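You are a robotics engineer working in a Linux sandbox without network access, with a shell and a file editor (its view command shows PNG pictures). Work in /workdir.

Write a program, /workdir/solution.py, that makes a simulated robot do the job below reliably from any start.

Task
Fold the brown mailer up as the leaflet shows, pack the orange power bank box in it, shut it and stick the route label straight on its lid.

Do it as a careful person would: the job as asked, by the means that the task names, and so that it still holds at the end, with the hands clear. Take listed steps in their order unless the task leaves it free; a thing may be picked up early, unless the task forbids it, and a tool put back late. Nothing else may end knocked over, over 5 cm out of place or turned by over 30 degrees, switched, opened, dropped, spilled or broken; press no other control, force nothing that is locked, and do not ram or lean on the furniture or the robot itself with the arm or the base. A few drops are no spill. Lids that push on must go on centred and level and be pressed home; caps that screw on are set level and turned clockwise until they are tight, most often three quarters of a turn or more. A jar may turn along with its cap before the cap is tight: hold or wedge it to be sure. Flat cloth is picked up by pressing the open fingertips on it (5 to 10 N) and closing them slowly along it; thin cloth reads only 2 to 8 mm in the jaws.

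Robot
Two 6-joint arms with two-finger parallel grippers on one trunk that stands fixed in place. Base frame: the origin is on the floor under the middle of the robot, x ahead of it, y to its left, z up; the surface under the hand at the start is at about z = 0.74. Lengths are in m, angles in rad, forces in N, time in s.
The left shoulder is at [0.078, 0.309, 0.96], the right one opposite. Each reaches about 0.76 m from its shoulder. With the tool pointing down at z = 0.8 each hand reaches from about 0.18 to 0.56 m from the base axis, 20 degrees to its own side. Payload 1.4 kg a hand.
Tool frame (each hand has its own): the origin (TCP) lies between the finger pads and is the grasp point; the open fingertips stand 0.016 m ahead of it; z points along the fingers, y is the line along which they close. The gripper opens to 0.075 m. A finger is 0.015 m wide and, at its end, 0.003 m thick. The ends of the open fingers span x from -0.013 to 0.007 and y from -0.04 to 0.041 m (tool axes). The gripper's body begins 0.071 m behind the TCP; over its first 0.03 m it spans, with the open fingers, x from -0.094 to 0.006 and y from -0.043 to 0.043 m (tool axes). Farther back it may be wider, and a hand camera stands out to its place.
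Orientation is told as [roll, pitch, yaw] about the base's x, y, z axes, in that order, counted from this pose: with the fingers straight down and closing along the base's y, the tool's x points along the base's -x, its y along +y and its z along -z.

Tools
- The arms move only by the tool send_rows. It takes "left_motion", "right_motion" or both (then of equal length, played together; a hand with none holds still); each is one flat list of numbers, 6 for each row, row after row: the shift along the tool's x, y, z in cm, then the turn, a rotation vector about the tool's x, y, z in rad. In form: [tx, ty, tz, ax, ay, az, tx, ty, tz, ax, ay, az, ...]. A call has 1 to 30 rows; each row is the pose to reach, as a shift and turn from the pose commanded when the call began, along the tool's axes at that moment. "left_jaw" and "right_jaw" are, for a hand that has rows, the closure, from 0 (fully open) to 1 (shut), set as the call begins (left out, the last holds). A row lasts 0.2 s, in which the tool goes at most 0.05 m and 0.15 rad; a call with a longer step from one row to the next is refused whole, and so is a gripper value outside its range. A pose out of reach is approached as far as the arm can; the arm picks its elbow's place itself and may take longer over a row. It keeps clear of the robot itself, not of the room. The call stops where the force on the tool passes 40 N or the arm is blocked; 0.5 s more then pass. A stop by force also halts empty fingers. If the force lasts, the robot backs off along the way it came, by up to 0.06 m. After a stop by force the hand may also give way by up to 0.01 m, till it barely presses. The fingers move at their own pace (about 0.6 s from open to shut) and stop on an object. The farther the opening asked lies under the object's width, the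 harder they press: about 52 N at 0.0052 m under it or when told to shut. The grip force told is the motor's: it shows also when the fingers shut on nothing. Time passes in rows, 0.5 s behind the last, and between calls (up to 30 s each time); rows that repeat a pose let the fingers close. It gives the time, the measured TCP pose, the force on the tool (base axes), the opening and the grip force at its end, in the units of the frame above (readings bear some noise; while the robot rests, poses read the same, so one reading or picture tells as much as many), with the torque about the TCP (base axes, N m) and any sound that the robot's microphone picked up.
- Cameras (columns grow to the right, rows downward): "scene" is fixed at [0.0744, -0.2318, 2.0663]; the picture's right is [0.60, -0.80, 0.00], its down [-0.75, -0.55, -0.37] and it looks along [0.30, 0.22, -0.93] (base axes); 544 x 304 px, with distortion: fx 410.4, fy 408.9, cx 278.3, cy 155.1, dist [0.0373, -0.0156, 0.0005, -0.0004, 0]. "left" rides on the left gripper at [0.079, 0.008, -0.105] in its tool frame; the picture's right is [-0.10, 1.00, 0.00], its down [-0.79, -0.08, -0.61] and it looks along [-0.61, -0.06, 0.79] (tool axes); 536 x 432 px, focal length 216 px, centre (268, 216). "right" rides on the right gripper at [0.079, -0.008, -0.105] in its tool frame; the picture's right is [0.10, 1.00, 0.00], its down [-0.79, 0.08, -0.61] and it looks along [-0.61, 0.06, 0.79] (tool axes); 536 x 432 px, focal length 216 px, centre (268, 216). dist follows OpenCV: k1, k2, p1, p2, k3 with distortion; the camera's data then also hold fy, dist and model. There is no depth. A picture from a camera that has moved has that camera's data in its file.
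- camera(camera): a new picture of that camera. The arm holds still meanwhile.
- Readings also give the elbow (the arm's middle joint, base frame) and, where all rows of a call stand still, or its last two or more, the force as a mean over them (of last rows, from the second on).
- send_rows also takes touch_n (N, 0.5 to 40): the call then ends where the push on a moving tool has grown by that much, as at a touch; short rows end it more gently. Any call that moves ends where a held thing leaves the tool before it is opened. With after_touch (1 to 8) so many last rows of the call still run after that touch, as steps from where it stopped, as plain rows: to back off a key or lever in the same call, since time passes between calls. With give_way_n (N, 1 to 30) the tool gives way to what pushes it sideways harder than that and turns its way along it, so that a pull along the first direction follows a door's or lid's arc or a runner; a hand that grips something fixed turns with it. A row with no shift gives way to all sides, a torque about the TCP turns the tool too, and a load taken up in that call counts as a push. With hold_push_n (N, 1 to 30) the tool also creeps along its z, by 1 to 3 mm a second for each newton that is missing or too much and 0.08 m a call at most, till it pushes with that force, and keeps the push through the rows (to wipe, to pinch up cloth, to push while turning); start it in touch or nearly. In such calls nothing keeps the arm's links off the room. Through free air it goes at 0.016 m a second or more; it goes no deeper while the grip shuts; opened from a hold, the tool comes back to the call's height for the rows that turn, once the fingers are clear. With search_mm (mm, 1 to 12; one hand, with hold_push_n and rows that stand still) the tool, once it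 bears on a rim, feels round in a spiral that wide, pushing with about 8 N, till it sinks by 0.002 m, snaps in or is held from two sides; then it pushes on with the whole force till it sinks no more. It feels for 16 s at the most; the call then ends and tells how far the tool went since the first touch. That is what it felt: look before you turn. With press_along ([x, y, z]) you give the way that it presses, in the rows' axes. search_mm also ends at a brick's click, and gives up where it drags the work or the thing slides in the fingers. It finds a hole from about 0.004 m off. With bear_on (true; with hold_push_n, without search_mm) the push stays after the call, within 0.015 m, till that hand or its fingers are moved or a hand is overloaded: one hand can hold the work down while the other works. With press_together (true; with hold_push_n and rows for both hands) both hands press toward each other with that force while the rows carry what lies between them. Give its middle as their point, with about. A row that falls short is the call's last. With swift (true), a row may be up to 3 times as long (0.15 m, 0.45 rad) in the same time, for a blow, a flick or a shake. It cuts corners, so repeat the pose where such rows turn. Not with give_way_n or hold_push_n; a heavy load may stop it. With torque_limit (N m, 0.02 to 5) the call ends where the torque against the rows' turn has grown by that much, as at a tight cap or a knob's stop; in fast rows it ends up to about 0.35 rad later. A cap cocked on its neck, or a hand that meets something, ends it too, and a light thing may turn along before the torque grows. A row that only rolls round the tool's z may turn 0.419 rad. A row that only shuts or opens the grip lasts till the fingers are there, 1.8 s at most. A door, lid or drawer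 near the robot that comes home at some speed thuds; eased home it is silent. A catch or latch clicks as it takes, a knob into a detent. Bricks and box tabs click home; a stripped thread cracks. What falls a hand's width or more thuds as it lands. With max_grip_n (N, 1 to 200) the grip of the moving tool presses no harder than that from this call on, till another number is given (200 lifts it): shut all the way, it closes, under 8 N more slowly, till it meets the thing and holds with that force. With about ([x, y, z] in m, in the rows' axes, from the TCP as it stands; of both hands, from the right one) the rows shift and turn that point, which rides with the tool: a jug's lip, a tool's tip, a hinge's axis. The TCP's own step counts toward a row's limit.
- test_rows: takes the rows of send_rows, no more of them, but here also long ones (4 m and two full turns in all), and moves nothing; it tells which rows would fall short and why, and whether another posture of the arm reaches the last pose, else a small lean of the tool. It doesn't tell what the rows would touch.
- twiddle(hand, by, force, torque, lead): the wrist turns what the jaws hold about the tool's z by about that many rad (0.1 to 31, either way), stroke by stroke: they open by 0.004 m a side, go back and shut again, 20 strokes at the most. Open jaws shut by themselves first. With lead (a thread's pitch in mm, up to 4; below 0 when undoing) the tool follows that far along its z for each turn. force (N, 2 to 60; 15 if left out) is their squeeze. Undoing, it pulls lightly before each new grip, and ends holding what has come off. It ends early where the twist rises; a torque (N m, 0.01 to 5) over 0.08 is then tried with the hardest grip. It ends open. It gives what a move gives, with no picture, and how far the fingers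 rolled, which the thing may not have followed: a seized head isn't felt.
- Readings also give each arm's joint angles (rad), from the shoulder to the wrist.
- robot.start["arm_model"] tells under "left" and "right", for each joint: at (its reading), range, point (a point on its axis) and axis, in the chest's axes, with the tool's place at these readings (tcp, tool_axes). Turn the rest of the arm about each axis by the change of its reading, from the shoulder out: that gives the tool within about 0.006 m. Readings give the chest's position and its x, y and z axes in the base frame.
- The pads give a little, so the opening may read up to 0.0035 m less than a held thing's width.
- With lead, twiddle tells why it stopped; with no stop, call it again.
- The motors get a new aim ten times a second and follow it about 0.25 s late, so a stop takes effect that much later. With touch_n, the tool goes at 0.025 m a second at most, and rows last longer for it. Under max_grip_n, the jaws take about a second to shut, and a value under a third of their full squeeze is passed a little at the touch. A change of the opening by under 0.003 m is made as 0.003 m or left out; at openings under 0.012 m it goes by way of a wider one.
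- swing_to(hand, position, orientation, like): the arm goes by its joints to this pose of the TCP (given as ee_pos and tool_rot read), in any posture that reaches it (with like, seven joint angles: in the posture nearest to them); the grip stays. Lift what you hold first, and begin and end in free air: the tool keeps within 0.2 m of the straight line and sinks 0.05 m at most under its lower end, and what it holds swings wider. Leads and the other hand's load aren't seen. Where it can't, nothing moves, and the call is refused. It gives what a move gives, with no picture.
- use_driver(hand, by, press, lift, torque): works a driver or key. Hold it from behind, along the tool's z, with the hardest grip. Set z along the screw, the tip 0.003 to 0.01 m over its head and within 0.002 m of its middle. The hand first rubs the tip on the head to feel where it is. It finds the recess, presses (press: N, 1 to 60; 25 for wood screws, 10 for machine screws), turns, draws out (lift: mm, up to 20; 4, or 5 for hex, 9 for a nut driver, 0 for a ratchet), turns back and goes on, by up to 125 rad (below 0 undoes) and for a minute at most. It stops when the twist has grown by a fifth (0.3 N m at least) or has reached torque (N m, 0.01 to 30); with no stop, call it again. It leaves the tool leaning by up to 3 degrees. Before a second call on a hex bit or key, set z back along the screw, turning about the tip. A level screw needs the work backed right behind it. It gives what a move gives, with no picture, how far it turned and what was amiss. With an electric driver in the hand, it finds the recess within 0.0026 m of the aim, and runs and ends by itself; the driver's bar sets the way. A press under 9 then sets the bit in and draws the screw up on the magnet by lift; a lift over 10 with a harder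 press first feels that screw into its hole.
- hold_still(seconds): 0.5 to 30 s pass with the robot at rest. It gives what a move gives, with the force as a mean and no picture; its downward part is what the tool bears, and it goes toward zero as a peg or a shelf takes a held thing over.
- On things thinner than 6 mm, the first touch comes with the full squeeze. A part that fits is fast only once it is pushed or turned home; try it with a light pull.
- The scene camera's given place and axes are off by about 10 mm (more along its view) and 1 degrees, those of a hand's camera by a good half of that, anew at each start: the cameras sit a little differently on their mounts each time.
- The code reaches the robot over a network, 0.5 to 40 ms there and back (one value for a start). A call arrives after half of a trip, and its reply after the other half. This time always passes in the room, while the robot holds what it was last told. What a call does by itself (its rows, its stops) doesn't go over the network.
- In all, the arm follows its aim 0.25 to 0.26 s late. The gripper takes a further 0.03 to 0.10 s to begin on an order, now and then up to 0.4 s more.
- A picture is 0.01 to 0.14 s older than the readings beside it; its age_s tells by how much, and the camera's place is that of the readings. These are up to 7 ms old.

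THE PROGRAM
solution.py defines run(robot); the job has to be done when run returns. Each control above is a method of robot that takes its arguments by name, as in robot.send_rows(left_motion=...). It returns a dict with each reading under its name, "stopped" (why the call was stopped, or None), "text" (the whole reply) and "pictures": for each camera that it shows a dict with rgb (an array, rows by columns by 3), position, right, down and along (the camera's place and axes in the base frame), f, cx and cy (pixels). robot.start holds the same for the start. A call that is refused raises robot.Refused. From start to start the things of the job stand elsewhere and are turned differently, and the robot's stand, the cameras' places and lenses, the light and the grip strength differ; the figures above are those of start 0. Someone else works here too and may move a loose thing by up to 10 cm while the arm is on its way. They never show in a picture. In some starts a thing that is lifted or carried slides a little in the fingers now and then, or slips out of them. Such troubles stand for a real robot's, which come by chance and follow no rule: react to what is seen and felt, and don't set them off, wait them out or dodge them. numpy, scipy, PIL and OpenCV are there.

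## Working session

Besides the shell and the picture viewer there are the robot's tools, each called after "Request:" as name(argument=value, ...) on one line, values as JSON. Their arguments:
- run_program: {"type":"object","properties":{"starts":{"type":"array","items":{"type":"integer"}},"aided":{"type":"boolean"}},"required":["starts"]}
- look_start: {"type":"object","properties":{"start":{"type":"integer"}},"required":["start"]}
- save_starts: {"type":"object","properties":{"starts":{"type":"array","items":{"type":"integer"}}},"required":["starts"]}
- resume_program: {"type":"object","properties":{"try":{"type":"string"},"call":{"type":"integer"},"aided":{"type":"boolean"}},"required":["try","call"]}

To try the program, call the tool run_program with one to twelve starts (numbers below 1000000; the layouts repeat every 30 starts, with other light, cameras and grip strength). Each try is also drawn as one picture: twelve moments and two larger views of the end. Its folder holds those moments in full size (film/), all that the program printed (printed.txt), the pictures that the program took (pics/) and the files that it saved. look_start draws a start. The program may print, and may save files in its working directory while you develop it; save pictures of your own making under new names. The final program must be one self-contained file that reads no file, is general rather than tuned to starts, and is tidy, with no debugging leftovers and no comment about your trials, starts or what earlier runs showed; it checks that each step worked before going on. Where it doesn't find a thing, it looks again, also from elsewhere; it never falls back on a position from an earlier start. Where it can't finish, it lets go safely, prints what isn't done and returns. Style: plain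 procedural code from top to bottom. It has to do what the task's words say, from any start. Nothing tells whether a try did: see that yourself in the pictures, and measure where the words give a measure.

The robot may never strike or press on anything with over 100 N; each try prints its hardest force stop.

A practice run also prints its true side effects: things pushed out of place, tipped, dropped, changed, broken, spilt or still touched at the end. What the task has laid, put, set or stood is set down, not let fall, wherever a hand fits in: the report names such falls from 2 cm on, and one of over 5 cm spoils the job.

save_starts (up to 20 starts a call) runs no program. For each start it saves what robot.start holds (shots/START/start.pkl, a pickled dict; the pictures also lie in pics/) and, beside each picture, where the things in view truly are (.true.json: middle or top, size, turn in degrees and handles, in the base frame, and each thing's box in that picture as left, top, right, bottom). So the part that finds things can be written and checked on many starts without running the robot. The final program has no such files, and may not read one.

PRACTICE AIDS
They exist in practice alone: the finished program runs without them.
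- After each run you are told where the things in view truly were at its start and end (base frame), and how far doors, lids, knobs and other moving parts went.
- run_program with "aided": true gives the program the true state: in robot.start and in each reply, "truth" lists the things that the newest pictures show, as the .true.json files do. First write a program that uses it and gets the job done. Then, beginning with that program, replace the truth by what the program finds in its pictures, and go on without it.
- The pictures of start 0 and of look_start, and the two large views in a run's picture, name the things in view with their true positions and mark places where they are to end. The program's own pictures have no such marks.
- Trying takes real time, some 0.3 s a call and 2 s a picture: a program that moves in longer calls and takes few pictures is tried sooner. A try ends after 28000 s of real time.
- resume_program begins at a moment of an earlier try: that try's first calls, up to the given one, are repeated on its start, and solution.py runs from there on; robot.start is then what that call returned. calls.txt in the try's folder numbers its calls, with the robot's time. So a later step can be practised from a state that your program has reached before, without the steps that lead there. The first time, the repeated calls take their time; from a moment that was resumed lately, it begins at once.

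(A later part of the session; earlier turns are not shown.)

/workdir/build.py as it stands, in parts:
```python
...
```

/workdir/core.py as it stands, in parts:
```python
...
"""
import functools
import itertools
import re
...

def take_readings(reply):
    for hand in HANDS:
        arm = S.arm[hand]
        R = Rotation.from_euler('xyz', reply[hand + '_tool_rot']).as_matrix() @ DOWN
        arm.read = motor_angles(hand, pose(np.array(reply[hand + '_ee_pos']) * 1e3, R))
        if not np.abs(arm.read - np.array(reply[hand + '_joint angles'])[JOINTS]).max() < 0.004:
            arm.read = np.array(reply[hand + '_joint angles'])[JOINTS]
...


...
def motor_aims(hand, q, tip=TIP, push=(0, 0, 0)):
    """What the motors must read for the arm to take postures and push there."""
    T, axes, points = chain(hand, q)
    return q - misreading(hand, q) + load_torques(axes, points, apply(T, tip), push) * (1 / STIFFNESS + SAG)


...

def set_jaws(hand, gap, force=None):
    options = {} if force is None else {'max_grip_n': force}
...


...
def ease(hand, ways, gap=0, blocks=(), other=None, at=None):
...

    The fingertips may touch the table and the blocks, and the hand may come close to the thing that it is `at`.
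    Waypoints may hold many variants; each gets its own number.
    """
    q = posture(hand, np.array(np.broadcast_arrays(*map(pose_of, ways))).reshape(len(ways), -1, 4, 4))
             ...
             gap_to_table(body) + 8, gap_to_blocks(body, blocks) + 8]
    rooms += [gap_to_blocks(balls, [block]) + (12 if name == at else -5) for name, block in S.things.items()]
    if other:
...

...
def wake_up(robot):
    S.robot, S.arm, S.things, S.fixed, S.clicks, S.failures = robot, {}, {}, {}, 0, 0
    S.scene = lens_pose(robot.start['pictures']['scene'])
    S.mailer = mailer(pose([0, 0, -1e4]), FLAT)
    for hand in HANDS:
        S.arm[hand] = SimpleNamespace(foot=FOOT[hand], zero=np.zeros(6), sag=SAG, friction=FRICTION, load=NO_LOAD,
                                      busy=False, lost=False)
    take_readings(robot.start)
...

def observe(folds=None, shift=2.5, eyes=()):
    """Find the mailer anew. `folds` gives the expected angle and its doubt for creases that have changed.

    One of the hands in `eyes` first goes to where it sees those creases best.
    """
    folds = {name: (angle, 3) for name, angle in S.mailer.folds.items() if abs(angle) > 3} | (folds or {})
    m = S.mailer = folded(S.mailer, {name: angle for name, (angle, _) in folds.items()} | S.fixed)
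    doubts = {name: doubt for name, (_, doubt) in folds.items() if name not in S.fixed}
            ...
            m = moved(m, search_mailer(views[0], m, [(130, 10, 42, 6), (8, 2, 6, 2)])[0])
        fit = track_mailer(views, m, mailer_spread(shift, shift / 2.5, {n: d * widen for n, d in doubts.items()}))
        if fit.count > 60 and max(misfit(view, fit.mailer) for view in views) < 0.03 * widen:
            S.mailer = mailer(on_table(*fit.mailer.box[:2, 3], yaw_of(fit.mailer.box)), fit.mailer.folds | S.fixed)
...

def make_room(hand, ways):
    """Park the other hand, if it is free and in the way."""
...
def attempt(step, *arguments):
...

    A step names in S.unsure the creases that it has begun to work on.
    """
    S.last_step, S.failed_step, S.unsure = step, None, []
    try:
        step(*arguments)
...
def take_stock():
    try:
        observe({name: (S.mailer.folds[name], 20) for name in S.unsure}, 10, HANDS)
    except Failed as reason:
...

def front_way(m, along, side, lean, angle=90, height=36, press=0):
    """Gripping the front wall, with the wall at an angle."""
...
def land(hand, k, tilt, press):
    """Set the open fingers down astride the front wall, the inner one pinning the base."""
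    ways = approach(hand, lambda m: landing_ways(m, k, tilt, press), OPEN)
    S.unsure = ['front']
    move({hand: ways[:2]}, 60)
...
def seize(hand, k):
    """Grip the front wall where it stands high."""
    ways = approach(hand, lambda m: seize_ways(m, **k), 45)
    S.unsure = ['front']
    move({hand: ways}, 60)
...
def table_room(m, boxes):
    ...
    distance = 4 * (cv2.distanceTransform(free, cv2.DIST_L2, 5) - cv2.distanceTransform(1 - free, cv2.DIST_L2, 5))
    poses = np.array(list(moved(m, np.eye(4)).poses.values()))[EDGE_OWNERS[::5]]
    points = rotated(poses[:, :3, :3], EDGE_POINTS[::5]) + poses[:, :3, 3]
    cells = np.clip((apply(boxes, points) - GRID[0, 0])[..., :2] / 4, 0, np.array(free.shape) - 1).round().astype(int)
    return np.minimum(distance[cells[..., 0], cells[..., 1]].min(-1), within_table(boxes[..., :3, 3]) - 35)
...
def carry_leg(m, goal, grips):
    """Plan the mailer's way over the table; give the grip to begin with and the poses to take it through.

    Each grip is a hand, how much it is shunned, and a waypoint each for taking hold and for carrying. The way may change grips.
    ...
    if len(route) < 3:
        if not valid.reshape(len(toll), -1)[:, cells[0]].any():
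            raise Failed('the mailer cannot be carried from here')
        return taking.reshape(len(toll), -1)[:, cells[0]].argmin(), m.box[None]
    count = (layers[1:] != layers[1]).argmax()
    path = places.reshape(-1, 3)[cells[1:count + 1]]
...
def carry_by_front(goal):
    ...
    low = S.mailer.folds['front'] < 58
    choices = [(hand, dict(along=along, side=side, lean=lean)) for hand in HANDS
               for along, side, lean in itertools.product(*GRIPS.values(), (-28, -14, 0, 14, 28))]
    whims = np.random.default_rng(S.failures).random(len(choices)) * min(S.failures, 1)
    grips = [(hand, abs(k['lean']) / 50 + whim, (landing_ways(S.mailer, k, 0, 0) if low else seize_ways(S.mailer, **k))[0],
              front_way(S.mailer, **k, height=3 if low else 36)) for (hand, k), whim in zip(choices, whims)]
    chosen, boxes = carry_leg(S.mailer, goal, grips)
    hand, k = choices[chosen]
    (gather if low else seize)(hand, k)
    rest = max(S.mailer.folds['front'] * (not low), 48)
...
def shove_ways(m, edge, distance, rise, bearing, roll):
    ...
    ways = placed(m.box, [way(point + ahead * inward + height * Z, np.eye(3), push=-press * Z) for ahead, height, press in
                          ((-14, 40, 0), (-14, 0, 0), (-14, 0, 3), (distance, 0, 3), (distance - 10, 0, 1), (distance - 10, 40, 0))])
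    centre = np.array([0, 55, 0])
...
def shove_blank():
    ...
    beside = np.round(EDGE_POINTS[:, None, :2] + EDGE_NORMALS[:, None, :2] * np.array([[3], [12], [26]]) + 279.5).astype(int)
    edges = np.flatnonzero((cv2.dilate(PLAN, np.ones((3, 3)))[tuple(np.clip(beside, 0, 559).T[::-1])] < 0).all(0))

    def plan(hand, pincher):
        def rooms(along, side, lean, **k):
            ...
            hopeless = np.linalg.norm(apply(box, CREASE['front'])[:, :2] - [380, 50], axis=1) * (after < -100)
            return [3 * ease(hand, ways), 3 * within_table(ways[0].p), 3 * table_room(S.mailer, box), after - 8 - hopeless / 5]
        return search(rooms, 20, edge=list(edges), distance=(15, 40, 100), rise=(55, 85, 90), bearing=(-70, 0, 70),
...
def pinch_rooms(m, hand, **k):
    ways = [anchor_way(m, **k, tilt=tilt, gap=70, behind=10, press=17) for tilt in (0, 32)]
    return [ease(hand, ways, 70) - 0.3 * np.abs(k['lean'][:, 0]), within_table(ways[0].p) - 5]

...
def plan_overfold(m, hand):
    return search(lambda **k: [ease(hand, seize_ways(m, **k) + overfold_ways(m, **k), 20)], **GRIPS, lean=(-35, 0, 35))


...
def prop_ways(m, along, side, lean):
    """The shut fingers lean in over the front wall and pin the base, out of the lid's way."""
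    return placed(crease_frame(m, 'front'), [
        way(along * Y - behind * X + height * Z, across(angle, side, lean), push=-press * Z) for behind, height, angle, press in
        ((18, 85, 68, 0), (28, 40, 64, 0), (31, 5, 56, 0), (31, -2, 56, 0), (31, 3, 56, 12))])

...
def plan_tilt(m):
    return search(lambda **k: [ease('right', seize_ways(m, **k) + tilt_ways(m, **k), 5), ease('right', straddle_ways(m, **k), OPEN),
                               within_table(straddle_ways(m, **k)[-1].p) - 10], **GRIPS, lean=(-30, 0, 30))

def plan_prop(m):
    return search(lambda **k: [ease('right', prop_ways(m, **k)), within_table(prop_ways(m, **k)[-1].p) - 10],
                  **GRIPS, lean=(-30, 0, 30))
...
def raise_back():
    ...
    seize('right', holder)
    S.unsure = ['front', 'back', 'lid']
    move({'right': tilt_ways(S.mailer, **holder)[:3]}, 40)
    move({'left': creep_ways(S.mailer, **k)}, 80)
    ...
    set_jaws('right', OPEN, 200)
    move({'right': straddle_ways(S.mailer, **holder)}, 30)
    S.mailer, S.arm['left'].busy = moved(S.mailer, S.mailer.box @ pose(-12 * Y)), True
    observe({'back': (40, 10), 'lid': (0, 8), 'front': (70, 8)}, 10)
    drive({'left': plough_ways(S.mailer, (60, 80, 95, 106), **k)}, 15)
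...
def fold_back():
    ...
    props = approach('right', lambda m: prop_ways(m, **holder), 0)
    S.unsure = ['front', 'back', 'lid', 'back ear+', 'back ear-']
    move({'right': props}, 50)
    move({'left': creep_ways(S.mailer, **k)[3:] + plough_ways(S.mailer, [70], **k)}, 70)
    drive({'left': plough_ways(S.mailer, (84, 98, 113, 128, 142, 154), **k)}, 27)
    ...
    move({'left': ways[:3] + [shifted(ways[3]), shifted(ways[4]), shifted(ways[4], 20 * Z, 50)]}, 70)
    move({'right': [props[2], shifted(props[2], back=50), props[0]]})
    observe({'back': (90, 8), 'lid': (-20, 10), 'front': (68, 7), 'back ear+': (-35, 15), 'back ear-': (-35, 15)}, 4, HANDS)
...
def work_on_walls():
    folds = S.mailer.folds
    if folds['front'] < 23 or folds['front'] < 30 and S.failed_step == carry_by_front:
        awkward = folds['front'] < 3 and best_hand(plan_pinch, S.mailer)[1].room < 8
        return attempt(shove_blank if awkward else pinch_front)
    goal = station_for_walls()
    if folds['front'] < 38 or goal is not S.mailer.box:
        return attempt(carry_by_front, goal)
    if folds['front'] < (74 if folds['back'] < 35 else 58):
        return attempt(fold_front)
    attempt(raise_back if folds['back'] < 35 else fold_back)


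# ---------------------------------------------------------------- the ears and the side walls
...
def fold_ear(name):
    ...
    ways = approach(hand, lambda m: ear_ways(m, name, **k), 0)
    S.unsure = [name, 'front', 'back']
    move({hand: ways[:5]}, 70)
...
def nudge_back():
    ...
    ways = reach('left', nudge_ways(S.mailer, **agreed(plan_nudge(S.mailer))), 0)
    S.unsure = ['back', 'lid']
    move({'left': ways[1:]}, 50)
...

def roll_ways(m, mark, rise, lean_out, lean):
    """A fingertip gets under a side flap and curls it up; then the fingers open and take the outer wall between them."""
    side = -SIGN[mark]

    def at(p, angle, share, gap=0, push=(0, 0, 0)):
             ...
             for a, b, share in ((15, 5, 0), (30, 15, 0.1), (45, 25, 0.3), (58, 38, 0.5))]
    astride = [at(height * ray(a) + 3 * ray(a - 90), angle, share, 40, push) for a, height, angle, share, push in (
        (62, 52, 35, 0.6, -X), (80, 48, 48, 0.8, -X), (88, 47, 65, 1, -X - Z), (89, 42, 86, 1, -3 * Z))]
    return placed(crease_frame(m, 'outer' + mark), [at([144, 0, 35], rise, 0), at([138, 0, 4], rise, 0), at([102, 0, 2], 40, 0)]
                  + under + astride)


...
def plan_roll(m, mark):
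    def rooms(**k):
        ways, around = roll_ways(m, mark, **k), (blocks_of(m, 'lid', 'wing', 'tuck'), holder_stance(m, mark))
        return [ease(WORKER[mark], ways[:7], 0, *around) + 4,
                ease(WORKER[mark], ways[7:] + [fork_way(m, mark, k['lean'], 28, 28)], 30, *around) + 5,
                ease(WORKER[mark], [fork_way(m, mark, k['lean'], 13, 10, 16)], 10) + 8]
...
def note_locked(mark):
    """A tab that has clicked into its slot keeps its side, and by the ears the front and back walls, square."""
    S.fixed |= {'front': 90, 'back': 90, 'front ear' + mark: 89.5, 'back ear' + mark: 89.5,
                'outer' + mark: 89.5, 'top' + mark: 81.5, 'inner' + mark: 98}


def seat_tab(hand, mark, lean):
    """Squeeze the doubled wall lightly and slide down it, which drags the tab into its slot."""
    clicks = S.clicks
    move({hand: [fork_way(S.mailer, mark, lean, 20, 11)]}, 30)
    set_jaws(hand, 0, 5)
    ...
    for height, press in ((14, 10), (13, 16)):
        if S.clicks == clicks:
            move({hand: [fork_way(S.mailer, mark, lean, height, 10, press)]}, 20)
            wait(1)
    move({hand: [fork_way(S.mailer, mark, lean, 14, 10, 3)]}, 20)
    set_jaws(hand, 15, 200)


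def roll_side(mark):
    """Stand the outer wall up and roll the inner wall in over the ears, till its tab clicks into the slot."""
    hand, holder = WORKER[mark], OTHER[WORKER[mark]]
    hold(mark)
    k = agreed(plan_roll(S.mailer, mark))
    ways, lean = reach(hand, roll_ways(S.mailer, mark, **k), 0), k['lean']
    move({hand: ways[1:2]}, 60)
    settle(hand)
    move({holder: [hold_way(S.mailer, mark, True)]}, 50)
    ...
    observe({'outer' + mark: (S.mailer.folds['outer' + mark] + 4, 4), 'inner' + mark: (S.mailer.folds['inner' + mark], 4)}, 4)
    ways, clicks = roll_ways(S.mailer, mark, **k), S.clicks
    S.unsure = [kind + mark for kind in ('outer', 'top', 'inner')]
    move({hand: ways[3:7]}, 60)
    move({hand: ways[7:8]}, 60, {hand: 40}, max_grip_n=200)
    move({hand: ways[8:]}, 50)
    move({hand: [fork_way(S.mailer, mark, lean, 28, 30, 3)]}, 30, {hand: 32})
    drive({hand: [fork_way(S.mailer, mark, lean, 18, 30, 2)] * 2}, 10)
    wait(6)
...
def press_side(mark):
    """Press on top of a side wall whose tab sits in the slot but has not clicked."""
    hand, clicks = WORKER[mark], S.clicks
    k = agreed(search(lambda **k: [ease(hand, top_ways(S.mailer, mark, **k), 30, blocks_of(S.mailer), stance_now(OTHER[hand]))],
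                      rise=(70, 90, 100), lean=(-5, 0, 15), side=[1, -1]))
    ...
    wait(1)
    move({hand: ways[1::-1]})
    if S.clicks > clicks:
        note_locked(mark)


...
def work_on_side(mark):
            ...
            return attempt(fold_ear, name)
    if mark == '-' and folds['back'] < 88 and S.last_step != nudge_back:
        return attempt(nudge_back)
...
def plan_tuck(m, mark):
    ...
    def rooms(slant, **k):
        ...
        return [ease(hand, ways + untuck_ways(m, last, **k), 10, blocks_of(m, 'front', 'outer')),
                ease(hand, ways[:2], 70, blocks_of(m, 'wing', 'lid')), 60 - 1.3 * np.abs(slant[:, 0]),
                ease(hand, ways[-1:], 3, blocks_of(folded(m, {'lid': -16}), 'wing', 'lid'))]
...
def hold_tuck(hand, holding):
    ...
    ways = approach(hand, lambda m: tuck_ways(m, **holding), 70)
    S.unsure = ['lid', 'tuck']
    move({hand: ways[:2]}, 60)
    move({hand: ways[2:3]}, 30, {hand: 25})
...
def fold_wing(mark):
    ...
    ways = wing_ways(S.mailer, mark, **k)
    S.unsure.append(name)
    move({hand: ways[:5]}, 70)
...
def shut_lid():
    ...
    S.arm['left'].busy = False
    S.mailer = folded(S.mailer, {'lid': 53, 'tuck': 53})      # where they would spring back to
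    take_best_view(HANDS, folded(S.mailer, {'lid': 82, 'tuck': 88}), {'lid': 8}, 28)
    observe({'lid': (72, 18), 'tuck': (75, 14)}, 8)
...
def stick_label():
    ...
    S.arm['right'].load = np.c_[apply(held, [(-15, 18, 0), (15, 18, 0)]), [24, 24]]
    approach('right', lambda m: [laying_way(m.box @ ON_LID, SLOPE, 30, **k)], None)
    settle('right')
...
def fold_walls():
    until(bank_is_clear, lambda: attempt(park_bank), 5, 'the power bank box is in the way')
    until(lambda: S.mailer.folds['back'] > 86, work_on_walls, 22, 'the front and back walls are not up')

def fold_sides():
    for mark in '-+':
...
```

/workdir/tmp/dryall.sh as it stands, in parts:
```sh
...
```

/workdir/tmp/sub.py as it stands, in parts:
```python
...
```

```bash
cd /workdir; PYTHONPATH=tmp python - <<'E'
from sub import sub
sub('a_',("import functools\n","import collections\nimport functools\n"))
sub('f_',("S.clicks, S.failures = robot, {}, {}, {}, 0, 0\n","S.clicks, S.failures = robot, {}, {}, {}, 0, 0\n    S.tries = collections.Counter()\n"),
("busy=False, lost=False)","busy=False, lost=False, mishaps=np.zeros((0, 6)))"))
sub('c_',('''        take_readings(reply)
        if reply['stopped']:
''','''        take_readings(reply)
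        for hand in aims:
            if re.search(f'{hand} hand(.: the force|.: the arm| out of reach)', reply['text']):
                S.arm[hand].mishaps = np.vstack([S.arm[hand].mishaps, S.arm[hand].read])
        if reply['stopped']:
'''),
('''    """What the motors must read for the arm to take postures and push there."""
    T, axes, points = chain(hand, q)
    return q - misreading(hand, q) + load_torques(axes, points, apply(T, tip), push) * (1 / STIFFNESS + SAG)
''','''    """What the motors must read for the arm to take postures and push there, short of counting as blocked."""
    T, axes, points = chain(hand, q)
    torques = load_torques(axes, points, apply(T, tip), push)
    torques = torques / np.maximum(1, np.abs(torques / STIFFNESS).max(-1, keepdims=True) / 0.14)
    return q - misreading(hand, q) + torques * (1 / STIFFNESS + SAG)
'''),
('''def set_jaws(hand, gap, force=None):''','''def check_arrival(hand, most):
    if np.linalg.norm(apply(tool_pose(hand), TIP) - way_now(hand).p) > most:
        raise Failed(f'the {hand} hand is held up on its way')


def set_jaws(hand, gap, force=None):'''),
('''    The fingertips may touch the table and the blocks, and the hand may come close to the thing that it is `at`.
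''','''    The fingertips may touch the table and the blocks, and the hand may come close to the thing that it is `at`.
    Postures in which the arm has been stopped before count as cramped.
'''),
('''    rooms += [gap_to_blocks(balls, [block])''','''    mishaps = np.exp(-((q[..., None, :] - S.arm[hand].mishaps) ** 2).sum(-1) / 0.3 ** 2).sum(-1)
    rooms.append(np.maximum(40 - 22 * mishaps, -2))
    rooms += [gap_to_blocks(balls, [block])'''))
sub('g_',('''def observe(folds=None, shift=2.5, eyes=()):
    """Find the mailer anew. `folds` gives the expected angle and its doubt for creases that have changed.

    One of the hands in `eyes` first goes to where it sees those creases best.
    """
    folds = {name: (angle, 3) for name, angle in S.mailer.folds.items() if abs(angle) > 3} | (folds or {})
''','''def observe(folds=None, shift=2.5, eyes=(), shares=(1,)):
    """Find the mailer anew. `folds` gives the expected angle and its doubt for creases that have changed.

    One of the hands in `eyes` first goes to where it sees those creases best. They may have got any of some `shares` of the way.
    """
    before = S.mailer.folds
    folds = {name: (angle, 3) for name, angle in before.items() if abs(angle) > 3} | (folds or {})
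'''),
('''        fit = track_mailer(views, m, mailer_spread(shift, shift / 2.5, {n: d * widen for n, d in doubts.items()}))
''','''        spread = mailer_spread(shift, shift / 2.5, {name: doubt * widen for name, doubt in doubts.items()})
        guesses = [folded(m, {name: mix(before[name], m.folds[name], share) for name in doubts}) for share in shares]
        fit = max((track_mailer(views, guess, spread) for guess in guesses),
                  key=lambda fit: sum(cover(view, fit.mailer) for view in views))
'''),
('''    A step names in S.unsure the creases that it has begun to work on.
    """
    S.last_step, S.failed_step, S.unsure = step, None, []
''','''    A step notes in S.unsure the creases that it has begun to work on, with the angles that they are to take.
    """
    S.last_step, S.failed_step, S.unsure = step, None, {}
    S.tries[step] += 1
'''),
("observe({name: (S.mailer.folds[name], 20) for name in S.unsure}, 10, HANDS)","observe({name: (angle, 16) for name, angle in S.unsure.items()}, 10, HANDS, (1, 0.55, 0))"))
sub('h_',('''def front_way(m,''','''def headroom(depth, side, lean, **_):
    """The room that the leaning palm and camera have over the edge of a card that reaches `depth` past the fingertips."""
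    return np.ravel(np.minimum(87 * cos(lean) - 94 * sin(side * lean), 96 * cos(lean) + 79 * sin(side * lean))) - depth + 6


def front_way(m,'''),
('''tilt, press), OPEN)
    S.unsure = ['front']''','''tilt, press), OPEN)
    S.unsure = {'front': 40}'''),
('''**k), 45)
    S.unsure = ['front']''','''**k), 45)
    S.unsure = {'front': 80}'''),
('''    choices = [(hand, dict(along=along, side=side, lean=lean)) for hand in HANDS
               for along, side, lean in itertools.product(*GRIPS.values(), (-28, -14, 0, 14, 28))]
''','''    leans = (-18, -9, 0, 12) if low else (-28, -14, 0, 14, 26)      # as far as the palm and the camera have headroom
    choices = [(hand, dict(along=along, side=side, lean=side * lean)) for hand in HANDS
               for along, side, lean in itertools.product(*GRIPS.values(), leans)]
'''),
("(distance, 0, 3), (distance - 10, 0, 1), (distance - 10, 40, 0))])","(distance + 9, 0, 3), (distance - 6, 0, 1), (distance - 6, 40, 0))])"),
('''    edges = np.flatnonzero((cv2.dilate(PLAN, np.ones((3, 3)))[tuple(np.clip(beside, 0, 559).T[::-1])] < 0).all(0))
''','''    free = (cv2.dilate(PLAN, np.ones((3, 3)))[tuple(np.clip(beside, 0, 559).T[::-1])] < 0).all(0)
    edges = np.flatnonzero(free & ((EDGE_POINTS[:, 1] > -52) | (S.mailer.folds['front'] < 3)))
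'''),
("return [3 * ease(hand, ways), 3 *","return [3 * ease(hand, ways, 0, blocks_of(S.mailer, 'front', 'front ear')), 3 *"))
sub('i_',("return [ease(hand, ways, 70) - 0.3 * np.abs(k['lean'][:, 0]), within_table(ways[0].p) - 5]",
"return [ease(hand, ways, 70), 42 - 1.4 * np.abs(k['lean'][:, 0]), within_table(ways[0].p) - 5]"),
('''    return search(lambda **k: [ease(hand, seize_ways(m, **k) + overfold_ways(m, **k), 20)], **GRIPS, lean=(-35, 0, 35))
''','''    return search(lambda **k: [ease(hand, seize_ways(m, **k) + overfold_ways(m, **k), 20), headroom(24, **k)],
                  **GRIPS, lean=(-35, 0, 35))
'''),
('''    """The shut fingers lean in over the front wall and pin the base, out of the lid's way."""
''','''    """The shut fingers go down behind the front wall and pin the base; they lean out of the lid's way only then."""
'''),
("((18, 85, 68, 0), (28, 40, 64, 0), (31, 5, 56, 0),","((42, 85, 80, 0), (42, 8, 80, 0), (32, 5, 56, 0),"),
("within_table(straddle_ways(m, **k)[-1].p) - 10], **GRIPS, lean=(-30, 0, 30))","within_table(straddle_ways(m, **k)[-1].p) - 10, headroom(58, **k)],\n                  **GRIPS, lean=(-30, 0, 30))"),
("within_table(prop_ways(m, **k)[-1].p) - 10],","within_table(prop_ways(m, **k)[-1].p) - 10, headroom(62, **k)],"),
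("    S.unsure = ['front', 'back', 'lid']\n","    S.unsure = {'front': 70, 'back': 45, 'lid': 0}\n"),
('''    move({'right': straddle_ways(S.mailer, **holder)}, 30)
''','''    move({'right': straddle_ways(S.mailer, **holder)}, 30)
    check_arrival('right', 22)
'''),
('''    S.unsure = ['front', 'back', 'lid', 'back ear+', 'back ear-']
    move({'right': props}, 50)
''','''    S.unsure = {'front': 68, 'back': 90, 'lid': -20, 'back ear+': -35, 'back ear-': -35}
    move({'right': props}, 50)
    check_arrival('right', 18)
'''),
("shifted(props[2], back=50), props[0]]","shifted(props[2], back=50), shifted(props[2], 45 * Z, 50)]"),
("awkward = folds['front'] < 3 and best_hand(plan_pinch, S.mailer)[1].room < 8","awkward = best_hand(plan_pinch, S.mailer)[1].room < 16 - 3 * S.tries[shove_blank] - 8 * (folds['front'] > 12)"))
sub('j_',("S.unsure = [name, 'front', 'back']","S.unsure = {name: 85, 'front': 85, 'back': S.mailer.folds['back']}"),
("S.unsure = ['back', 'lid']","S.unsure = {'back': 90, 'lid': S.mailer.folds['lid']}"),
('''def roll_ways(m, mark, rise, lean_out, lean):
    """A fingertip gets under a side flap and curls it up; then the fingers open and take the outer wall between them."""
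    side = -SIGN[mark]
''','''def rolled_in(mark):
    return {'outer' + mark: 89.5, 'top' + mark: 81.5, 'inner' + mark: 98}


def curl_of(m, mark):
    return m.folds['top' + mark] + m.folds['inner' + mark]


def roll_ways(m, mark, rise, lean_out, lean):
    """A fingertip gets under a side flap and curls it up; then the fingers open and take the outer wall between them.

    A flap that has been rolled before, and has sprung out, is taken between them at once.
    """
    side, outer = -SIGN[mark], m.folds['outer' + mark]
'''),
('''    astride = [at(height * ray(a) + 3 * ray(a - 90), angle, share, 40, push) for a, height, angle, share, push in (
        (62, 52, 35, 0.6, -X), (80, 48, 48, 0.8, -X), (88, 47, 65, 1, -X - Z), (89, 42, 86, 1, -3 * Z))]
    return placed(crease_frame(m, 'outer' + mark), [at([144, 0, 35], rise, 0), at([138, 0, 4], rise, 0), at([102, 0, 2], 40, 0)]
                  + under + astride)
''','''    ways = [at([144, 0, 35], rise, 0), at([138, 0, 4], rise, 0), at([102, 0, 2], 40, 0)] + under
    if curl_of(m, mark) > 70:
        ways = [shifted(at(50 * ray(outer) + 8 * ray(outer - 90), 35, 0.6, 40), back=back) for back in (45, 0)]
    ways += [at(height * ray(a) + 3 * ray(a - 90), angle, share, 40, push) for a, height, angle, share, push in (
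        (max(62, outer), 52, 35, 0.6, -X), (max(80, outer), 48, 48, 0.8, -X), (88, 47, 65, 1, -X - Z), (89, 42, 86, 1, -3 * Z))]
    return placed(crease_frame(m, 'outer' + mark), ways)
'''),
("ways[:7], 0, *around)","ways[:-4], 0, *around)"),("ways[7:] + [fork_way","ways[-4:] + [fork_way"),
('''    S.fixed |= {'front': 90, 'back': 90, 'front ear' + mark: 89.5, 'back ear' + mark: 89.5,
                'outer' + mark: 89.5, 'top' + mark: 81.5, 'inner' + mark: 98}
''','''    S.fixed |= {'front': 90, 'back': 90, 'front ear' + mark: 89.5, 'back ear' + mark: 89.5} | rolled_in(mark)
    S.mailer = folded(S.mailer, S.fixed)
'''),
('''    clicks = S.clicks
    move({hand: [fork_way(S.mailer, mark, lean, 20, 11)]}, 30)''','''    move({hand: [fork_way(S.mailer, mark, lean, 20, 11)]}, 30)'''),
('''        if S.clicks == clicks:
            move(''','''        if not S.clicks:
            move('''),
('''def roll_side(mark):
    """Stand the outer wall up and roll the inner wall in over the ears, till its tab clicks into the slot."""
    hand, holder = WORKER[mark], OTHER[WORKER[mark]]
    hold(mark)
    k = agreed(plan_roll(S.mailer, mark))
    ways, lean = reach(hand, roll_ways(S.mailer, mark, **k), 0), k['lean']
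    move({hand: ways[1:2]}, 60)
''','''def get_under_flap(mark, k):
    """One hand tips the mailer so that the other's fingertip can slip in under a side flap."""
    hand, holder = WORKER[mark], OTHER[WORKER[mark]]
    ways = reach(hand, roll_ways(S.mailer, mark, **k), 0)
    move({hand: ways[1:2]}, 60)
'''),
('''    ways, clicks = roll_ways(S.mailer, mark, **k), S.clicks
    S.unsure = [kind + mark for kind in ('outer', 'top', 'inner')]
    move({hand: ways[3:7]}, 60)
    move({hand: ways[7:8]}, 60, {hand: 40}, max_grip_n=200)
    move({hand: ways[8:]}, 50)
    move({hand: [fork_way(S.mailer, mark, lean, 28, 30, 3)]}, 30, {hand: 32})
''','''    return roll_ways(S.mailer, mark, **k)[3:]


def roll_side(mark):
    """Stand the outer wall up and roll the inner wall in over the ears, till its tab clicks into the slot."""
    hand = WORKER[mark]
    hold(mark)
    k = agreed(plan_roll(S.mailer, mark))
    if curl_of(S.mailer, mark) > 70:
        observe({name: (S.mailer.folds[name], 15) for name in rolled_in(mark)}, eyes=[hand])
        ways = approach(hand, lambda m: roll_ways(m, mark, **k), 40)
    else:
        ways = get_under_flap(mark, k)
    S.unsure, lean = rolled_in(mark), k['lean']
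    move({hand: ways[:-4]}, 60)
    move({hand: ways[-4:-3]}, 60, {hand: 40}, max_grip_n=200)
    move({hand: ways[-3:]}, 50)
    move({hand: [fork_way(S.mailer, mark, lean, 28, 30, 3)]}, 30, {hand: 32})
    check_arrival(hand, 22)
'''),
('''        if S.clicks == clicks:
            seat_tab(hand, mark, lean)
    let_go(hand, 26, 65)
    if S.clicks > clicks:
        note_locked(mark)
    observe({'outer' + mark: (90, 20), 'top' + mark: (81, 20), 'inner' + mark: (98, 20)}, 3, [hand])
''','''        if not S.clicks:
            seat_tab(hand, mark, lean)
    let_go(hand, 26, 65)
    if S.clicks:
        note_locked(mark)
    observe({name: (angle, 15) for name, angle in rolled_in(mark).items()}, 3, [hand], (1,) if S.clicks else (1, 0.6))
'''),
("    hand, clicks = WORKER[mark], S.clicks\n","    hand = WORKER[mark]\n"),
('''    move({hand: ways[1::-1]})
    if S.clicks > clicks:
        note_locked(mark)
''','''    move({hand: ways[1::-1]})
'''),
('''    folds = S.mailer.folds
    if not S.arm[OTHER[WORKER[mark]]].busy:
        goal = station_for_side(mark)
        if goal is not S.mailer.box:
            return attempt(carry_by_front if mark == '-' else carry_by_side, goal)
    if folds['outer' + mark] > 80 and folds['top' + mark] + folds['inner' + mark] > 165 and S.last_step != press_side:
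        return attempt(press_side, mark)
''','''    folds = S.mailer.folds
    if folds['outer' + mark] > 80 and curl_of(S.mailer, mark) > 160:
        if S.clicks:
            return note_locked(mark)
        if S.last_step != press_side:
            return attempt(press_side, mark)
    S.clicks = 0
    if not S.arm[OTHER[WORKER[mark]]].busy:
        goal = station_for_side(mark)
        if goal is not S.mailer.box:
            return attempt(carry_by_front if mark == '-' else carry_by_side, goal)
'''),
("    if mark == '-' and folds['back'] < 88 and S.last_step != nudge_back:","    if mark == '-' and folds['back'] < 88 and S.last_step not in (nudge_back, roll_side):"))
sub('l_',("ease(hand, ways[:2], 70, blocks_of(m, 'wing', 'lid'))","ease(hand, ways[:2], 70, blocks_of(m, 'wing', 'lid', 'tuck'))"),
('''    S.unsure = ['lid', 'tuck']
    move({hand: ways[:2]}, 60)''','''    S.unsure = {'lid': holding['lid'], 'tuck': 55}
    move({hand: ways[:2]}, 60)'''),("S.unsure.append(name)","S.unsure[name] = 85"),("S.unsure = ['lid', 'tuck']","S.unsure = {'lid': 75, 'tuck': 75}"))
sub('m_',("approach('right', lambda m: [laying_way(m.box @ ON_LID, SLOPE, 30, **k)], None)","reach('right', [laying_way(S.mailer.box @ ON_LID, SLOPE, 30, **k)], None)"))
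sub('n_',("work_on_walls, 22,","work_on_walls, 34,"),("lambda: work_on_side(mark), 16,","lambda: work_on_side(mark), 20,"))
s=open('harness.py').read()
s=s.replace("'g%.0f/%.0f'%(r[h+'_finger_gap']*1e3,r[h+'_finger_force']))","'g%.0f/%.0f'%(r[h+'_finger_gap']*1e3,r[h+'_finger_force'])+(' F'+I(r[h+'_contact_force']) if np.linalg.norm(r[h+'_contact_force'])>22 else ''))")
s=s.replace("if k not in ('robot','last_step','failed_step')}","if k not in ('robot','last_step','failed_step','tries')}")
s=s.replace("S.robot=spy; S.last_step=S.failed_step=None","S.robot=spy; S.last_step=S.failed_step=None; S.tries=collections.Counter(); S.clicks=0\n            for h in HANDS: vars(S.arm[h]).setdefault('mishaps',np.zeros((0,6)))")
open('harness.py','w').write(s)
s=open('dry.py').read()
s=s.replace("def observe(folds=None,shift=2.5,eyes=()):","def observe(folds=None,shift=2.5,eyes=(),shares=(1,)):")
s=s.replace("        for h in HANDS: park(h)\n","        for h in HANDS: park(h)\n        for h in HANDS: S.arm[h].foot,S.arm[h].zero=CAL[(n+SEED)%len(CAL)][h]; take_readings(m.r); restart_from_readings(h,S.arm[h].command)\n")
s=s.replace("class Mock:","CAL=pickle.load(open('/workdir/tmp/cals.pkl','rb')); SEED=int(os.environ.get('SEED',0))\nclass Mock:")
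open('dry.py','w').write(s)
E
python build.py; python - <<'E'
import pickle,glob,sys
sys.path.insert(0,'/workdir')
from core import *
np.set_printoptions(precision=1,suppress=True,linewidth=200)
C=[]
for d in sorted(glob.glob('runs/089*')+glob.glob('runs/093*')):
    sn=pickle.load(open(d+'/snaps.pkl','rb')); A=sn[max(sn)]['S']['arm']; C.append({h:(A[h].foot,A[h].zero) for h in HANDS})
    print(d,*[np.r_[difference(A[h].foot,FOOT[h])*[1,1,1,57,57,57]] for h in HANDS])
pickle.dump(C,open('tmp/cals.pkl','wb'))
E
grep -h "stopped in" runs/093_start5/printed.txt | head -2;  grep -h "blocked" runs/093_start15/printed.txt | head -1
```

```text
runs/089_start10 [ 0.6 -5.2 -1.4 -0.  -1.6  0. ] [ 3.6 -2.9 -3.7 -0.1 -1.1 -0. ]
runs/089_start2 [11.4 -0.  -1.8 -0.1 -0.8 -0. ] [ 9.4  3.4 -5.6 -0.  -0.5  0. ]
runs/089_start22 [ 0.8 -5.   1.  -0.1 -0.9 -0. ] [-15.6   0.1  -0.8  -0.2  -0.3  -0. ]
runs/089_start7 [16.4 -1.1 -5.4  0.3 -1.   0. ] [-12.3   1.4  -1.9   0.4  -0.3   0. ]
runs/093_start12 [ 9.4 -1.8 -5.2 -0.  -1.5 -0. ] [-6.4 -0.9 -3.1 -0.3 -0.9 -0. ]
runs/093_start15 [17.5  1.8 -8.8 -0.  -1.  -0. ] [ 6.3 -2.6 -7.8 -0.  -0.8 -0. ]
runs/093_start20 [-3.1  1.9 -2.   0.2 -0.7  0. ] [ 25.3   1.3 -12.4   0.1  -0.9  -0. ]
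runs/093_start21 [ 7.9  4.5 -1.7  0.1 -0.5  0. ] [-13.8   1.4   1.3  -0.   -0.4  -0. ]
runs/093_start5 [-23.    2.1  -0.    0.1  -0.8   0. ] [10.   0.8 -1.7  0.1 -1.2 -0. ]
runs/093_start9 [ 7.7 -1.1 -3.9 -0.  -0.4  0. ] [-4.7 -1.5 -1.  -0.1 -1.3 -0. ]
147 pinch_front went wrong: stopped in row 4 (right hand): the force on the tool passed its limit at 40 N (the readings are from after the stop); the commanded pose is now the measured one
167 pinch_front went wrong: stopped in row 4 (right hand): the force on the tool passed its limit at 40 N (the readings are from after the stop); the commanded pose is now the measured one
112 pinch_front went wrong: stopped in row 9 (left hand): the arm was blocked (hand on something outside); the commanded pose is now the measured one
```

```bash
cd /workdir; PYTHONPATH=tmp python - <<'E'
from sub import sub
sub('g_',("eyes=(), shares=(1,)):","eyes=(), guesses=()):"),
(" They may have got any of some `shares` of the way.\n"," `guesses` are other states that they may be in.\n"),
('''    before = S.mailer.folds
    folds = {name: (angle, 3) for name, angle in before.items()''','''    folds = {name: (angle, 3) for name, angle in S.mailer.folds.items()'''),
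('''        guesses = [folded(m, {name: mix(before[name], m.folds[name], share) for name in doubts}) for share in shares]
        fit = max((track_mailer(views, guess, spread) for guess in guesses),
''','''        fit = max((track_mailer(views, folded(m, guess | S.fixed), spread) for guess in ({}, *guesses)),
'''),
("10, HANDS, (1, 0.55, 0))","10, HANDS, [S.mailer.folds, sprung(S.unsure)])"),
('''def make_room(''','''def sprung(folds):
    """Roughly where creases spring back to from some angles."""
    return {name: 0.6 * angle for name, angle in folds.items()}


def make_room('''))
sub('j_',("        observe({name: (S.mailer.folds[name], 15) for name in rolled_in(mark)}, eyes=[hand])\n","        observe_roll(mark)\n"),
("    observe({name: (angle, 15) for name, angle in rolled_in(mark).items()}, 3, [hand], (1,) if S.clicks else (1, 0.6))\n","    observe_roll(mark)\n"),
('''def roll_ways(''','''def observe_roll(mark):
    observe({name: (angle, 15) for name, angle in rolled_in(mark).items()}, 3, [WORKER[mark]], [sprung(rolled_in(mark))])


def roll_ways('''))
sub('l_',("    S.mailer = folded(S.mailer, {'lid': 53, 'tuck': 53})      # where they would spring back to\n","    S.mailer = folded(S.mailer, sprung({'lid': 90, 'tuck': 90}))\n"))
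s=open('dry.py').read().replace("shares=(1,)","guesses=()"); open('dry.py','w').write(s)
E
python build.py; cat > tmp/t_hyp.py <<'E'
import sys,pickle; sys.path.insert(0,'/workdir')
import harness,core
from harness import *
d='runs/093_start21'; sn=pickle.load(open(d+'/snaps.pkl','rb')); P=pickle.load(open(d+'/pics.pkl','rb'))
vars(S).update(sn[434]['S'])
for o in P['obs']:
    if o['n'] not in (430,451,484,485,486,487,548): continue
    pics=[p for p in P['pics'] if p['n']<=o['n']][-o['count']:]
    views=[]
    for p in pics:
        pic=dict(p['picture']); pic['rgb']=cv2.imdecode(pic['rgb'],1); views.append(view_of(pic,p['camera'],p['T']))
    t=true_mailer(pics[-1]['truth']); names=list(rolled_in('-'))
    print(o['n'],[p['camera'] for p in pics],[round(t.folds[n]) for n in names])
    for g in (rolled_in('-'),sprung(rolled_in('-')),dict.fromkeys(names,0)):
        m=mailer(o['box'],o['folds']|g); sp=mailer_spread(10,4,{n:3 for n,a in m.folds.items() if abs(a)>3}|dict.fromkeys(names,16))
        f=track_mailer(views,m,sp); print('   ',[round(f.mailer.folds[n]) for n in names],round(sum(cover(v,f.mailer) for v in views)),f.count,[round(misfit(v,f.mailer),3) for v in views])
E
sed -n 8,26p src/d_vision.py; python tmp/t_hyp.py
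```

```text
def view_of(picture, camera, T):
    return SimpleNamespace(camera=camera, T=T, guess=T, rgb=np.asarray(picture['rgb'], np.float32),
                           focal=np.array([picture['f'], picture.get('fy', picture['f'])]),
                           centre=np.array([picture['cx'], picture['cy']]) - 0.5,
                           dist=np.array(picture.get('dist', [0.0] * 5)))


def look(camera):
    """Take a picture; it comes with the best guess of where the camera was."""
    picture = S.robot.camera(camera=camera)['pictures'][camera]
    if camera == 'scene':
        return view_of(picture, camera, S.scene)
    arm = S.arm[camera]
    read = motor_angles(camera, lens_pose(picture) @ inverse(arm.given_mount))
    if np.abs(read - arm.read).max() < 0.08:
        arm.read = read
    return view_of(picture, camera, tool_pose(camera) @ arm.mount)


430 ['scene', 'left', 'right'] [90, 78, 101]
    [90, 71, 117] 197439 559 [np.float64(0.0), np.float64(0.0), np.float64(0.0)]
    [91, 52, 73] 195023 554 [np.float64(0.0), np.float64(0.0), np.float64(0.0)]
    [91, 6, 0] 195168 474 [np.float64(0.0), np.float64(0.0), np.float64(0.01)]
451 ['scene', 'left', 'right'] [51, 56, 59]
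    [53, 43, 61] 141065 346 [np.float64(0.0), np.float64(0.0), np.float64(0.0)]
    [53, 39, 43] 141441 346 [np.float64(0.0), np.float64(0.0), np.float64(0.0)]
    [54, 27, 14] 144526 344 [np.float64(0.0), np.float64(0.0), np.float64(0.0)]
484 ['scene', 'left', 'right'] [60, 47, 63]
    [52, 44, 67] 250085 529 [np.float64(0.0), np.float64(0.0), np.float64(0.0)]
    [51, 51, 58] 248806 521 [np.float64(0.0), np.float64(0.0), np.float64(0.0)]
    [-26, -52, 0] 246775 440 [np.float64(0.007), np.float64(0.003), np.float64(0.0)]
```

```bash
cd /workdir; PYTHONPATH=tmp python - <<'E'
from sub import sub
sub('g_',("key=lambda fit: sum(cover(view, fit.mailer) for view in views))","key=lambda fit: 30 * fit.count + sum(cover(view, fit.mailer) for view in views))"))
E
time bash tmp/dryall.sh 5 9 12 15 20 21 8 11 14 19
```

```text
96 fold_back went wrong: the right hand is held up on its way
  ! 199 fold_sides:2655>roll_side>move right trunk 74 hands 8 things 215
  ! 201 fold_sides:2655>roll_side>drive>move right trunk 76 hands 7 things 213
305 The label lies 0 mm and 0 degrees off its place.
5 shbl shbl cabyfr(390,60,0) cabyfr(410,20,-85) cabysi(410,200,-92) cabysi(425,130,-82) low: [] t=679 calls=310 cpu=76 mb=341
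79 raise_back went wrong: the right hand is held up on its way
91 fold_back went wrong: the right hand is held up on its way
301 The label lies 0 mm and 0 degrees off its place.
9 cabyfr(410,140,0) cabyfr(450,120,-65) cabysi(410,200,-92) cabysi(425,130,-82) low: [] t=654 calls=306 cpu=78 mb=340
82 raise_back went wrong: the right hand is held up on its way
94 fold_back went wrong: the right hand is held up on its way
306 The label lies 0 mm and 0 degrees off its place.
12 shbl cabyfr(410,60,0) cabyfr(410,20,-85) cabysi(430,180,-102) cabysi(425,130,-82) low: [] t=685 calls=311 cpu=103 mb=342
154 carry_by_front went wrong: the mailer cannot be carried from here
158 carry_by_front went wrong: the mailer cannot be carried from here
162 carry_by_front went wrong: the mailer cannot be carried from here
166 Not done: the front and back walls are not up
15 shbl cabyfr(430,60,0) cabyfr(430,60,0) cabyfr(430,60,0) cabyfr(430,60,0) cabyfr(430,60,0) cabyfr(430,60,0) cabyfr(430,60,0) cabyfr(430,60,0) cabyfr(430,60,0) cabyfr(43
100 raise_back went wrong: the right hand is held up on its way
112 fold_back went wrong: the right hand is held up on its way
324 The label lies 0 mm and 0 degrees off its place.
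20 cabyfr(390,60,0) cabyfr(390,60,0) cabyfr(390,20,-95) cabysi(410,200,-92) cabysi(425,130,-82) low: [] t=698 calls=329 cpu=92 mb=341
102 raise_back went wrong: the right hand is held up on its way
115 fold_back went wrong: the right hand is held up on its way
324 The label lies 0 mm and 0 degrees off its place.
21 cabyfr(350,-20,-30) cabyfr(350,-20,-30) cabyfr(410,40,-85) cabysi(410,200,-92) cabysi(425,130,-82) low: [] t=692 calls=329 cpu=79 mb=357
100 fold_back went wrong: the right hand is held up on its way
  ! 204 fold_sides:2655>roll_side>drive>move right trunk 80 hands 8 things 226
  ! 209 fold_sides:2655>roll_side>let_go>move right trunk 66 hands 9 things 233
308 The label lies 0 mm and 0 degrees off its place.
8 cabyfr(390,220,10) cabyfr(410,60,0) cabyfr(410,140,-85) cabysi(410,200,-102) cabysi(425,130,-82) low: ['4'] t=696 calls=313 cpu=95 mb=357
79 raise_back went wrong: the right hand is held up on its way
91 fold_back went wrong: the right hand is held up on its way
  ! 203 fold_sides:2655>roll_side>let_go>move right trunk 58 hands 8 things 269
302 The label lies 0 mm and 0 degrees off its place.
11 cabyfr(410,60,0) cabyfr(450,140,-75) cabysi(410,180,-112) cabysi(425,130,-82) low: [] t=666 calls=307 cpu=70 mb=357
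79 raise_back went wrong: the right hand is held up on its way
91 fold_back went wrong: the right hand is held up on its way
301 The label lies 0 mm and 0 degrees off its place.
14 cabyfr(390,60,0) cabyfr(450,60,-55) cabysi(410,200,-92) cabysi(425,130,-82) low: ['5'] t=666 calls=306 cpu=84 mb=341
79 raise_back went wrong: the right hand is held up on its way
91 fold_back went wrong: the right hand is held up on its way
303 The label lies 0 mm and 0 degrees off its place.
19 cabyfr(410,60,0) cabyfr(390,40,-95) cabysi(410,200,-92) cabysi(425,130,-82) low: [] t=660 calls=308 cpu=71 mb=341
real	7m2.355s
user	13m13.270s
sys	0m25.686s
```

```bash
cd /workdir; grep '^==\|^!!\|plan' tmp/dry/15/log.txt | head -14 | cut -c1-150; grep -n "EDGE_POINTS, \|def list_edges" -A12 src/d_vision.py | sed -n 1,30p
```

```text
== 4 park_bank at (533,51,101) t=9 cpu=1
    plan 21 side=1 lean=-3 x=471 y=548 turned=5
== 13 shove_blank at (533,51,101) t=22 cpu=2
== 15 pinch_front at (528,53,97) t=29 cpu=4
    plan 15 along=28 side=-1 lean=-19
== 23 pinch_front at (528,53,97) t=50 cpu=5
    plan 15 along=28 side=-1 lean=-19
== 31 pinch_front at (528,53,97) t=73 cpu=6
    plan 15 along=28 side=-1 lean=-19
== 39 carry_by_front (430,60,0) at (528,53,97) t=96 cpu=8
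!! 39 carry_by_front went wrong: the mailer cannot be carried from here
== 45 pinch_front at (528,53,97) t=107 cpu=9
    plan 15 along=28 side=-1 lean=-19
== 53 carry_by_front (430,60,0) at (528,53,97) t=130 cpu=11
110:def list_edges():
111-    """Points along the panels' edges on the flat blank, their outward normals and their panels."""
112-    points, normals, owners = [], [], []
113-    for index, outline in enumerate(OUTLINE.values()):
114-        for a, b in zip(outline, np.roll(outline, -1, 0)):
115-            length = np.linalg.norm(b - a)
116-            if length > 7.5:
117-                for t in np.linspace(3 / length, 1 - 3 / length, int(length / 4)):
118-                    points.append(a + (b - a) * t)
119-                    normals.append(np.cross(b - a, Z) / length)
120-                    owners.append(index)
121-    return np.array(points), np.array(normals), np.array(owners)
122-
--
140:EDGE_POINTS, EDGE_NORMALS, EDGE_OWNERS = list_edges()
141-PLAN = draw_blank()
142-CARRIERS = list_carriers()
143-
144-
145-def first_hits(poses, eye, points):
146-    """Along rays from the eye through points: the first panel met (or -1), and how far away it is."""
147-    rays = unit(points - eye)
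148-    local = inverse(poses)
149-    origins = local[:, :3, :3] @ eye + local[:, :3, 3]
150-    directions = rays @ np.swapaxes(local[:, :3, :3], 1, 2)
151-    reach = (CARD / 2 - origins[:, 2:]) / (directions[..., 2] + 1e-9)
152-    places = np.clip(origins[:, None, :2] + directions[..., :2] * reach[..., None] + 280, 0, 559).astype(int)
```

```bash
cd /workdir; PYTHONPATH=tmp python - <<'E'
from sub import sub
sub('i_',("42 - 1.4 * np.abs(k['lean'][:, 0]),","headroom(55, **k),"))
sub('d_',('''def first_hits(''','''def edge_places(m):
    poses = np.array(list(m.poses.values()))[EDGE_OWNERS]
    return rotated(poses[:, :3, :3], EDGE_POINTS) + poses[:, :3, 3]


def first_hits('''))
sub('h_',('''    poses = np.array(list(moved(m, np.eye(4)).poses.values()))[EDGE_OWNERS[::5]]
    points = rotated(poses[:, :3, :3], EDGE_POINTS[::5]) + poses[:, :3, 3]
''','''    points = edge_places(moved(m, np.eye(4)))[::5]
'''),
("edges = np.flatnonzero(free & ((EDGE_POINTS[:, 1] > -52) | (S.mailer.folds['front'] < 3)))","edges = np.flatnonzero(free & (edge_places(S.mailer)[:, 2] < TABLE + 5))"),
("blocks_of(S.mailer, 'front', 'front ear')), 3 *","blocks_of(S.mailer)), 3 *"),
('''        if not valid.reshape(len(toll), -1)[:, cells[0]].any():
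            raise Failed('the mailer cannot be carried from here')
        return taking.reshape(len(toll), -1)[:, cells[0]].argmin(), m.box[None]
''','''        here = taking.reshape(len(toll), -1)[:, cells[0]]
        return (here.argmin(), m.box[None]) if np.isfinite(here.min()) else None
'''),
("poses to take it through.\n","poses to take it through, or None.\n"),
('''    chosen, boxes = carry_leg(S.mailer, goal, grips)
    hand, k = choices[chosen]
''','''    leg = carry_leg(S.mailer, goal, grips)
    if leg is None:
        return shove_blank()
    (hand, k), boxes = choices[leg[0]], leg[1]
'''))
s=open('dry.py').read().replace("core.calibrate=calibrate;","core.calibrate=calibrate; core.check_arrival=lambda h,m:None;"); open('dry.py','w').write(s)
E
time bash tmp/dryall.sh 15 12 0 1 2 3 4 6 7 10
```

```text
341 The label lies 0 mm and 0 degrees off its place.
15 shbl shbl cabyfr(430,60,0) cabyfr(430,60,0) cabyfr(430,20,-85) cabysi(450,200,-92) cabysi(445,110,-82) low: [] t=740 calls=346 cpu=80 mb=347
315 The label lies 0 mm and 0 degrees off its place.
12 cabyfr(410,60,0) cabyfr(410,20,-85) cabysi(430,180,-102) cabysi(425,130,-82) low: [] t=703 calls=320 cpu=105 mb=346
316 The label lies 0 mm and 0 degrees off its place.
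0 cabyfr(410,60,0) cabyfr(410,20,-85) cabysi(410,200,-92) cabysi(425,130,-82) low: [] t=702 calls=321 cpu=105 mb=347
335 The label lies 0 mm and 0 degrees off its place.
1 cabyfr(410,60,0) cabyfr(410,60,0) cabyfr(410,20,-85) cabysi(410,200,-92) cabysi(425,130,-82) low: [] t=715 calls=340 cpu=70 mb=347
333 The label lies 0 mm and 0 degrees off its place.
2 cabyfr(410,60,0) cabyfr(410,60,0) cabyfr(410,20,-85) cabysi(410,200,-92) cabysi(425,130,-82) low: [] t=705 calls=338 cpu=106 mb=347
306 The label lies 0 mm and 0 degrees off its place.
3 cabyfr(410,60,0) cabyfr(410,60,-85) cabysi(410,200,-92) low: ['6', '3', '3'] t=662 calls=311 cpu=83 mb=348
313 The label lies 0 mm and 0 degrees off its place.
4 cabyfr(410,60,0) cabyfr(410,20,-85) cabysi(410,200,-92) cabysi(425,130,-82) low: [] t=692 calls=318 cpu=100 mb=348
  ! 292 label_lid:2670>stick_label>grasp>set_jaws right trunk 125 hands 619 things -7
314 The label lies 0 mm and 0 degrees off its place.
6 cabyfr(410,60,0) cabyfr(410,100,-85) cabysi(410,160,-102) cabysi(425,130,-82) low: ['7', '7'] t=696 calls=319 cpu=90 mb=363
  ! 209 fold_sides:2660>roll_side>drive>move right trunk 85 hands 7 things 285
312 The label lies 0 mm and 0 degrees off its place.
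7 cabyfr(410,60,0) cabyfr(410,40,-85) cabysi(410,200,-92) cabysi(425,130,-82) low: [] t=682 calls=317 cpu=72 mb=347
317 The label lies 0 mm and 0 degrees off its place.
10 cabyfr(410,60,0) cabyfr(410,20,-85) cabysi(410,200,-92) cabysi(425,130,-82) low: [] t=710 calls=322 cpu=66 mb=348
real	7m29.153s
user	14m14.178s
sys	0m24.775s
```

```bash
cd /workdir; python - <<'E'
s=open('harness.py').read()
s=s.replace("    return copy.deepcopy(d)\n","    for h,a in S.arm.items(): d['arm'][h].lens=SimpleNamespace(**{k:v[:,:,:1].astype(np.uint8)*0 if k=='rgb' else v for k,v in vars(a.lens).items()}); d['arm'][h].lens.rgb=a.lens.rgb.shape\n    return copy.deepcopy(d)\n")
s=s.replace("            for h in HANDS: S.arm[h].lens=view_of(st['pictures'][h],h,S.arm[h].mount)\n","            for h in HANDS:\n                if hasattr(S.arm[h],'lens'): S.arm[h].lens.rgb=np.zeros(S.arm[h].lens.rgb,np.float32)\n                else: S.arm[h].lens=view_of(st['pictures'][h],h,S.arm[h].mount)\n")
s=s.replace("k:v[:,:,:1].astype(np.uint8)*0 if k=='rgb' else v for","k:v for")
open('harness.py','w').write(s)
E
grep -n "\.lens" src/*.py; cat > solution.py <<'E'
import sys
sys.path.insert(0,'/workdir')
import harness
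def run(robot): harness.main(robot)
E
cp solution.py tmp/stub_full.py; python build.py; python dry.py 13 | tail -1
```

```text
src/f_calibrate.py:20:        arm.lens = view_of(picture, hand, arm.mount)
src/f_calibrate.py:27:    return SimpleNamespace(**{**vars(S.arm[hand].lens), 'T': T @ S.arm[hand].mount})
13 cabyfr(410,60,0) cabyfr(410,20,-85) cabysi(410,200,-92) low: ['-0', '3', '3'] t=692 calls=317 cpu=119 mb=356
```

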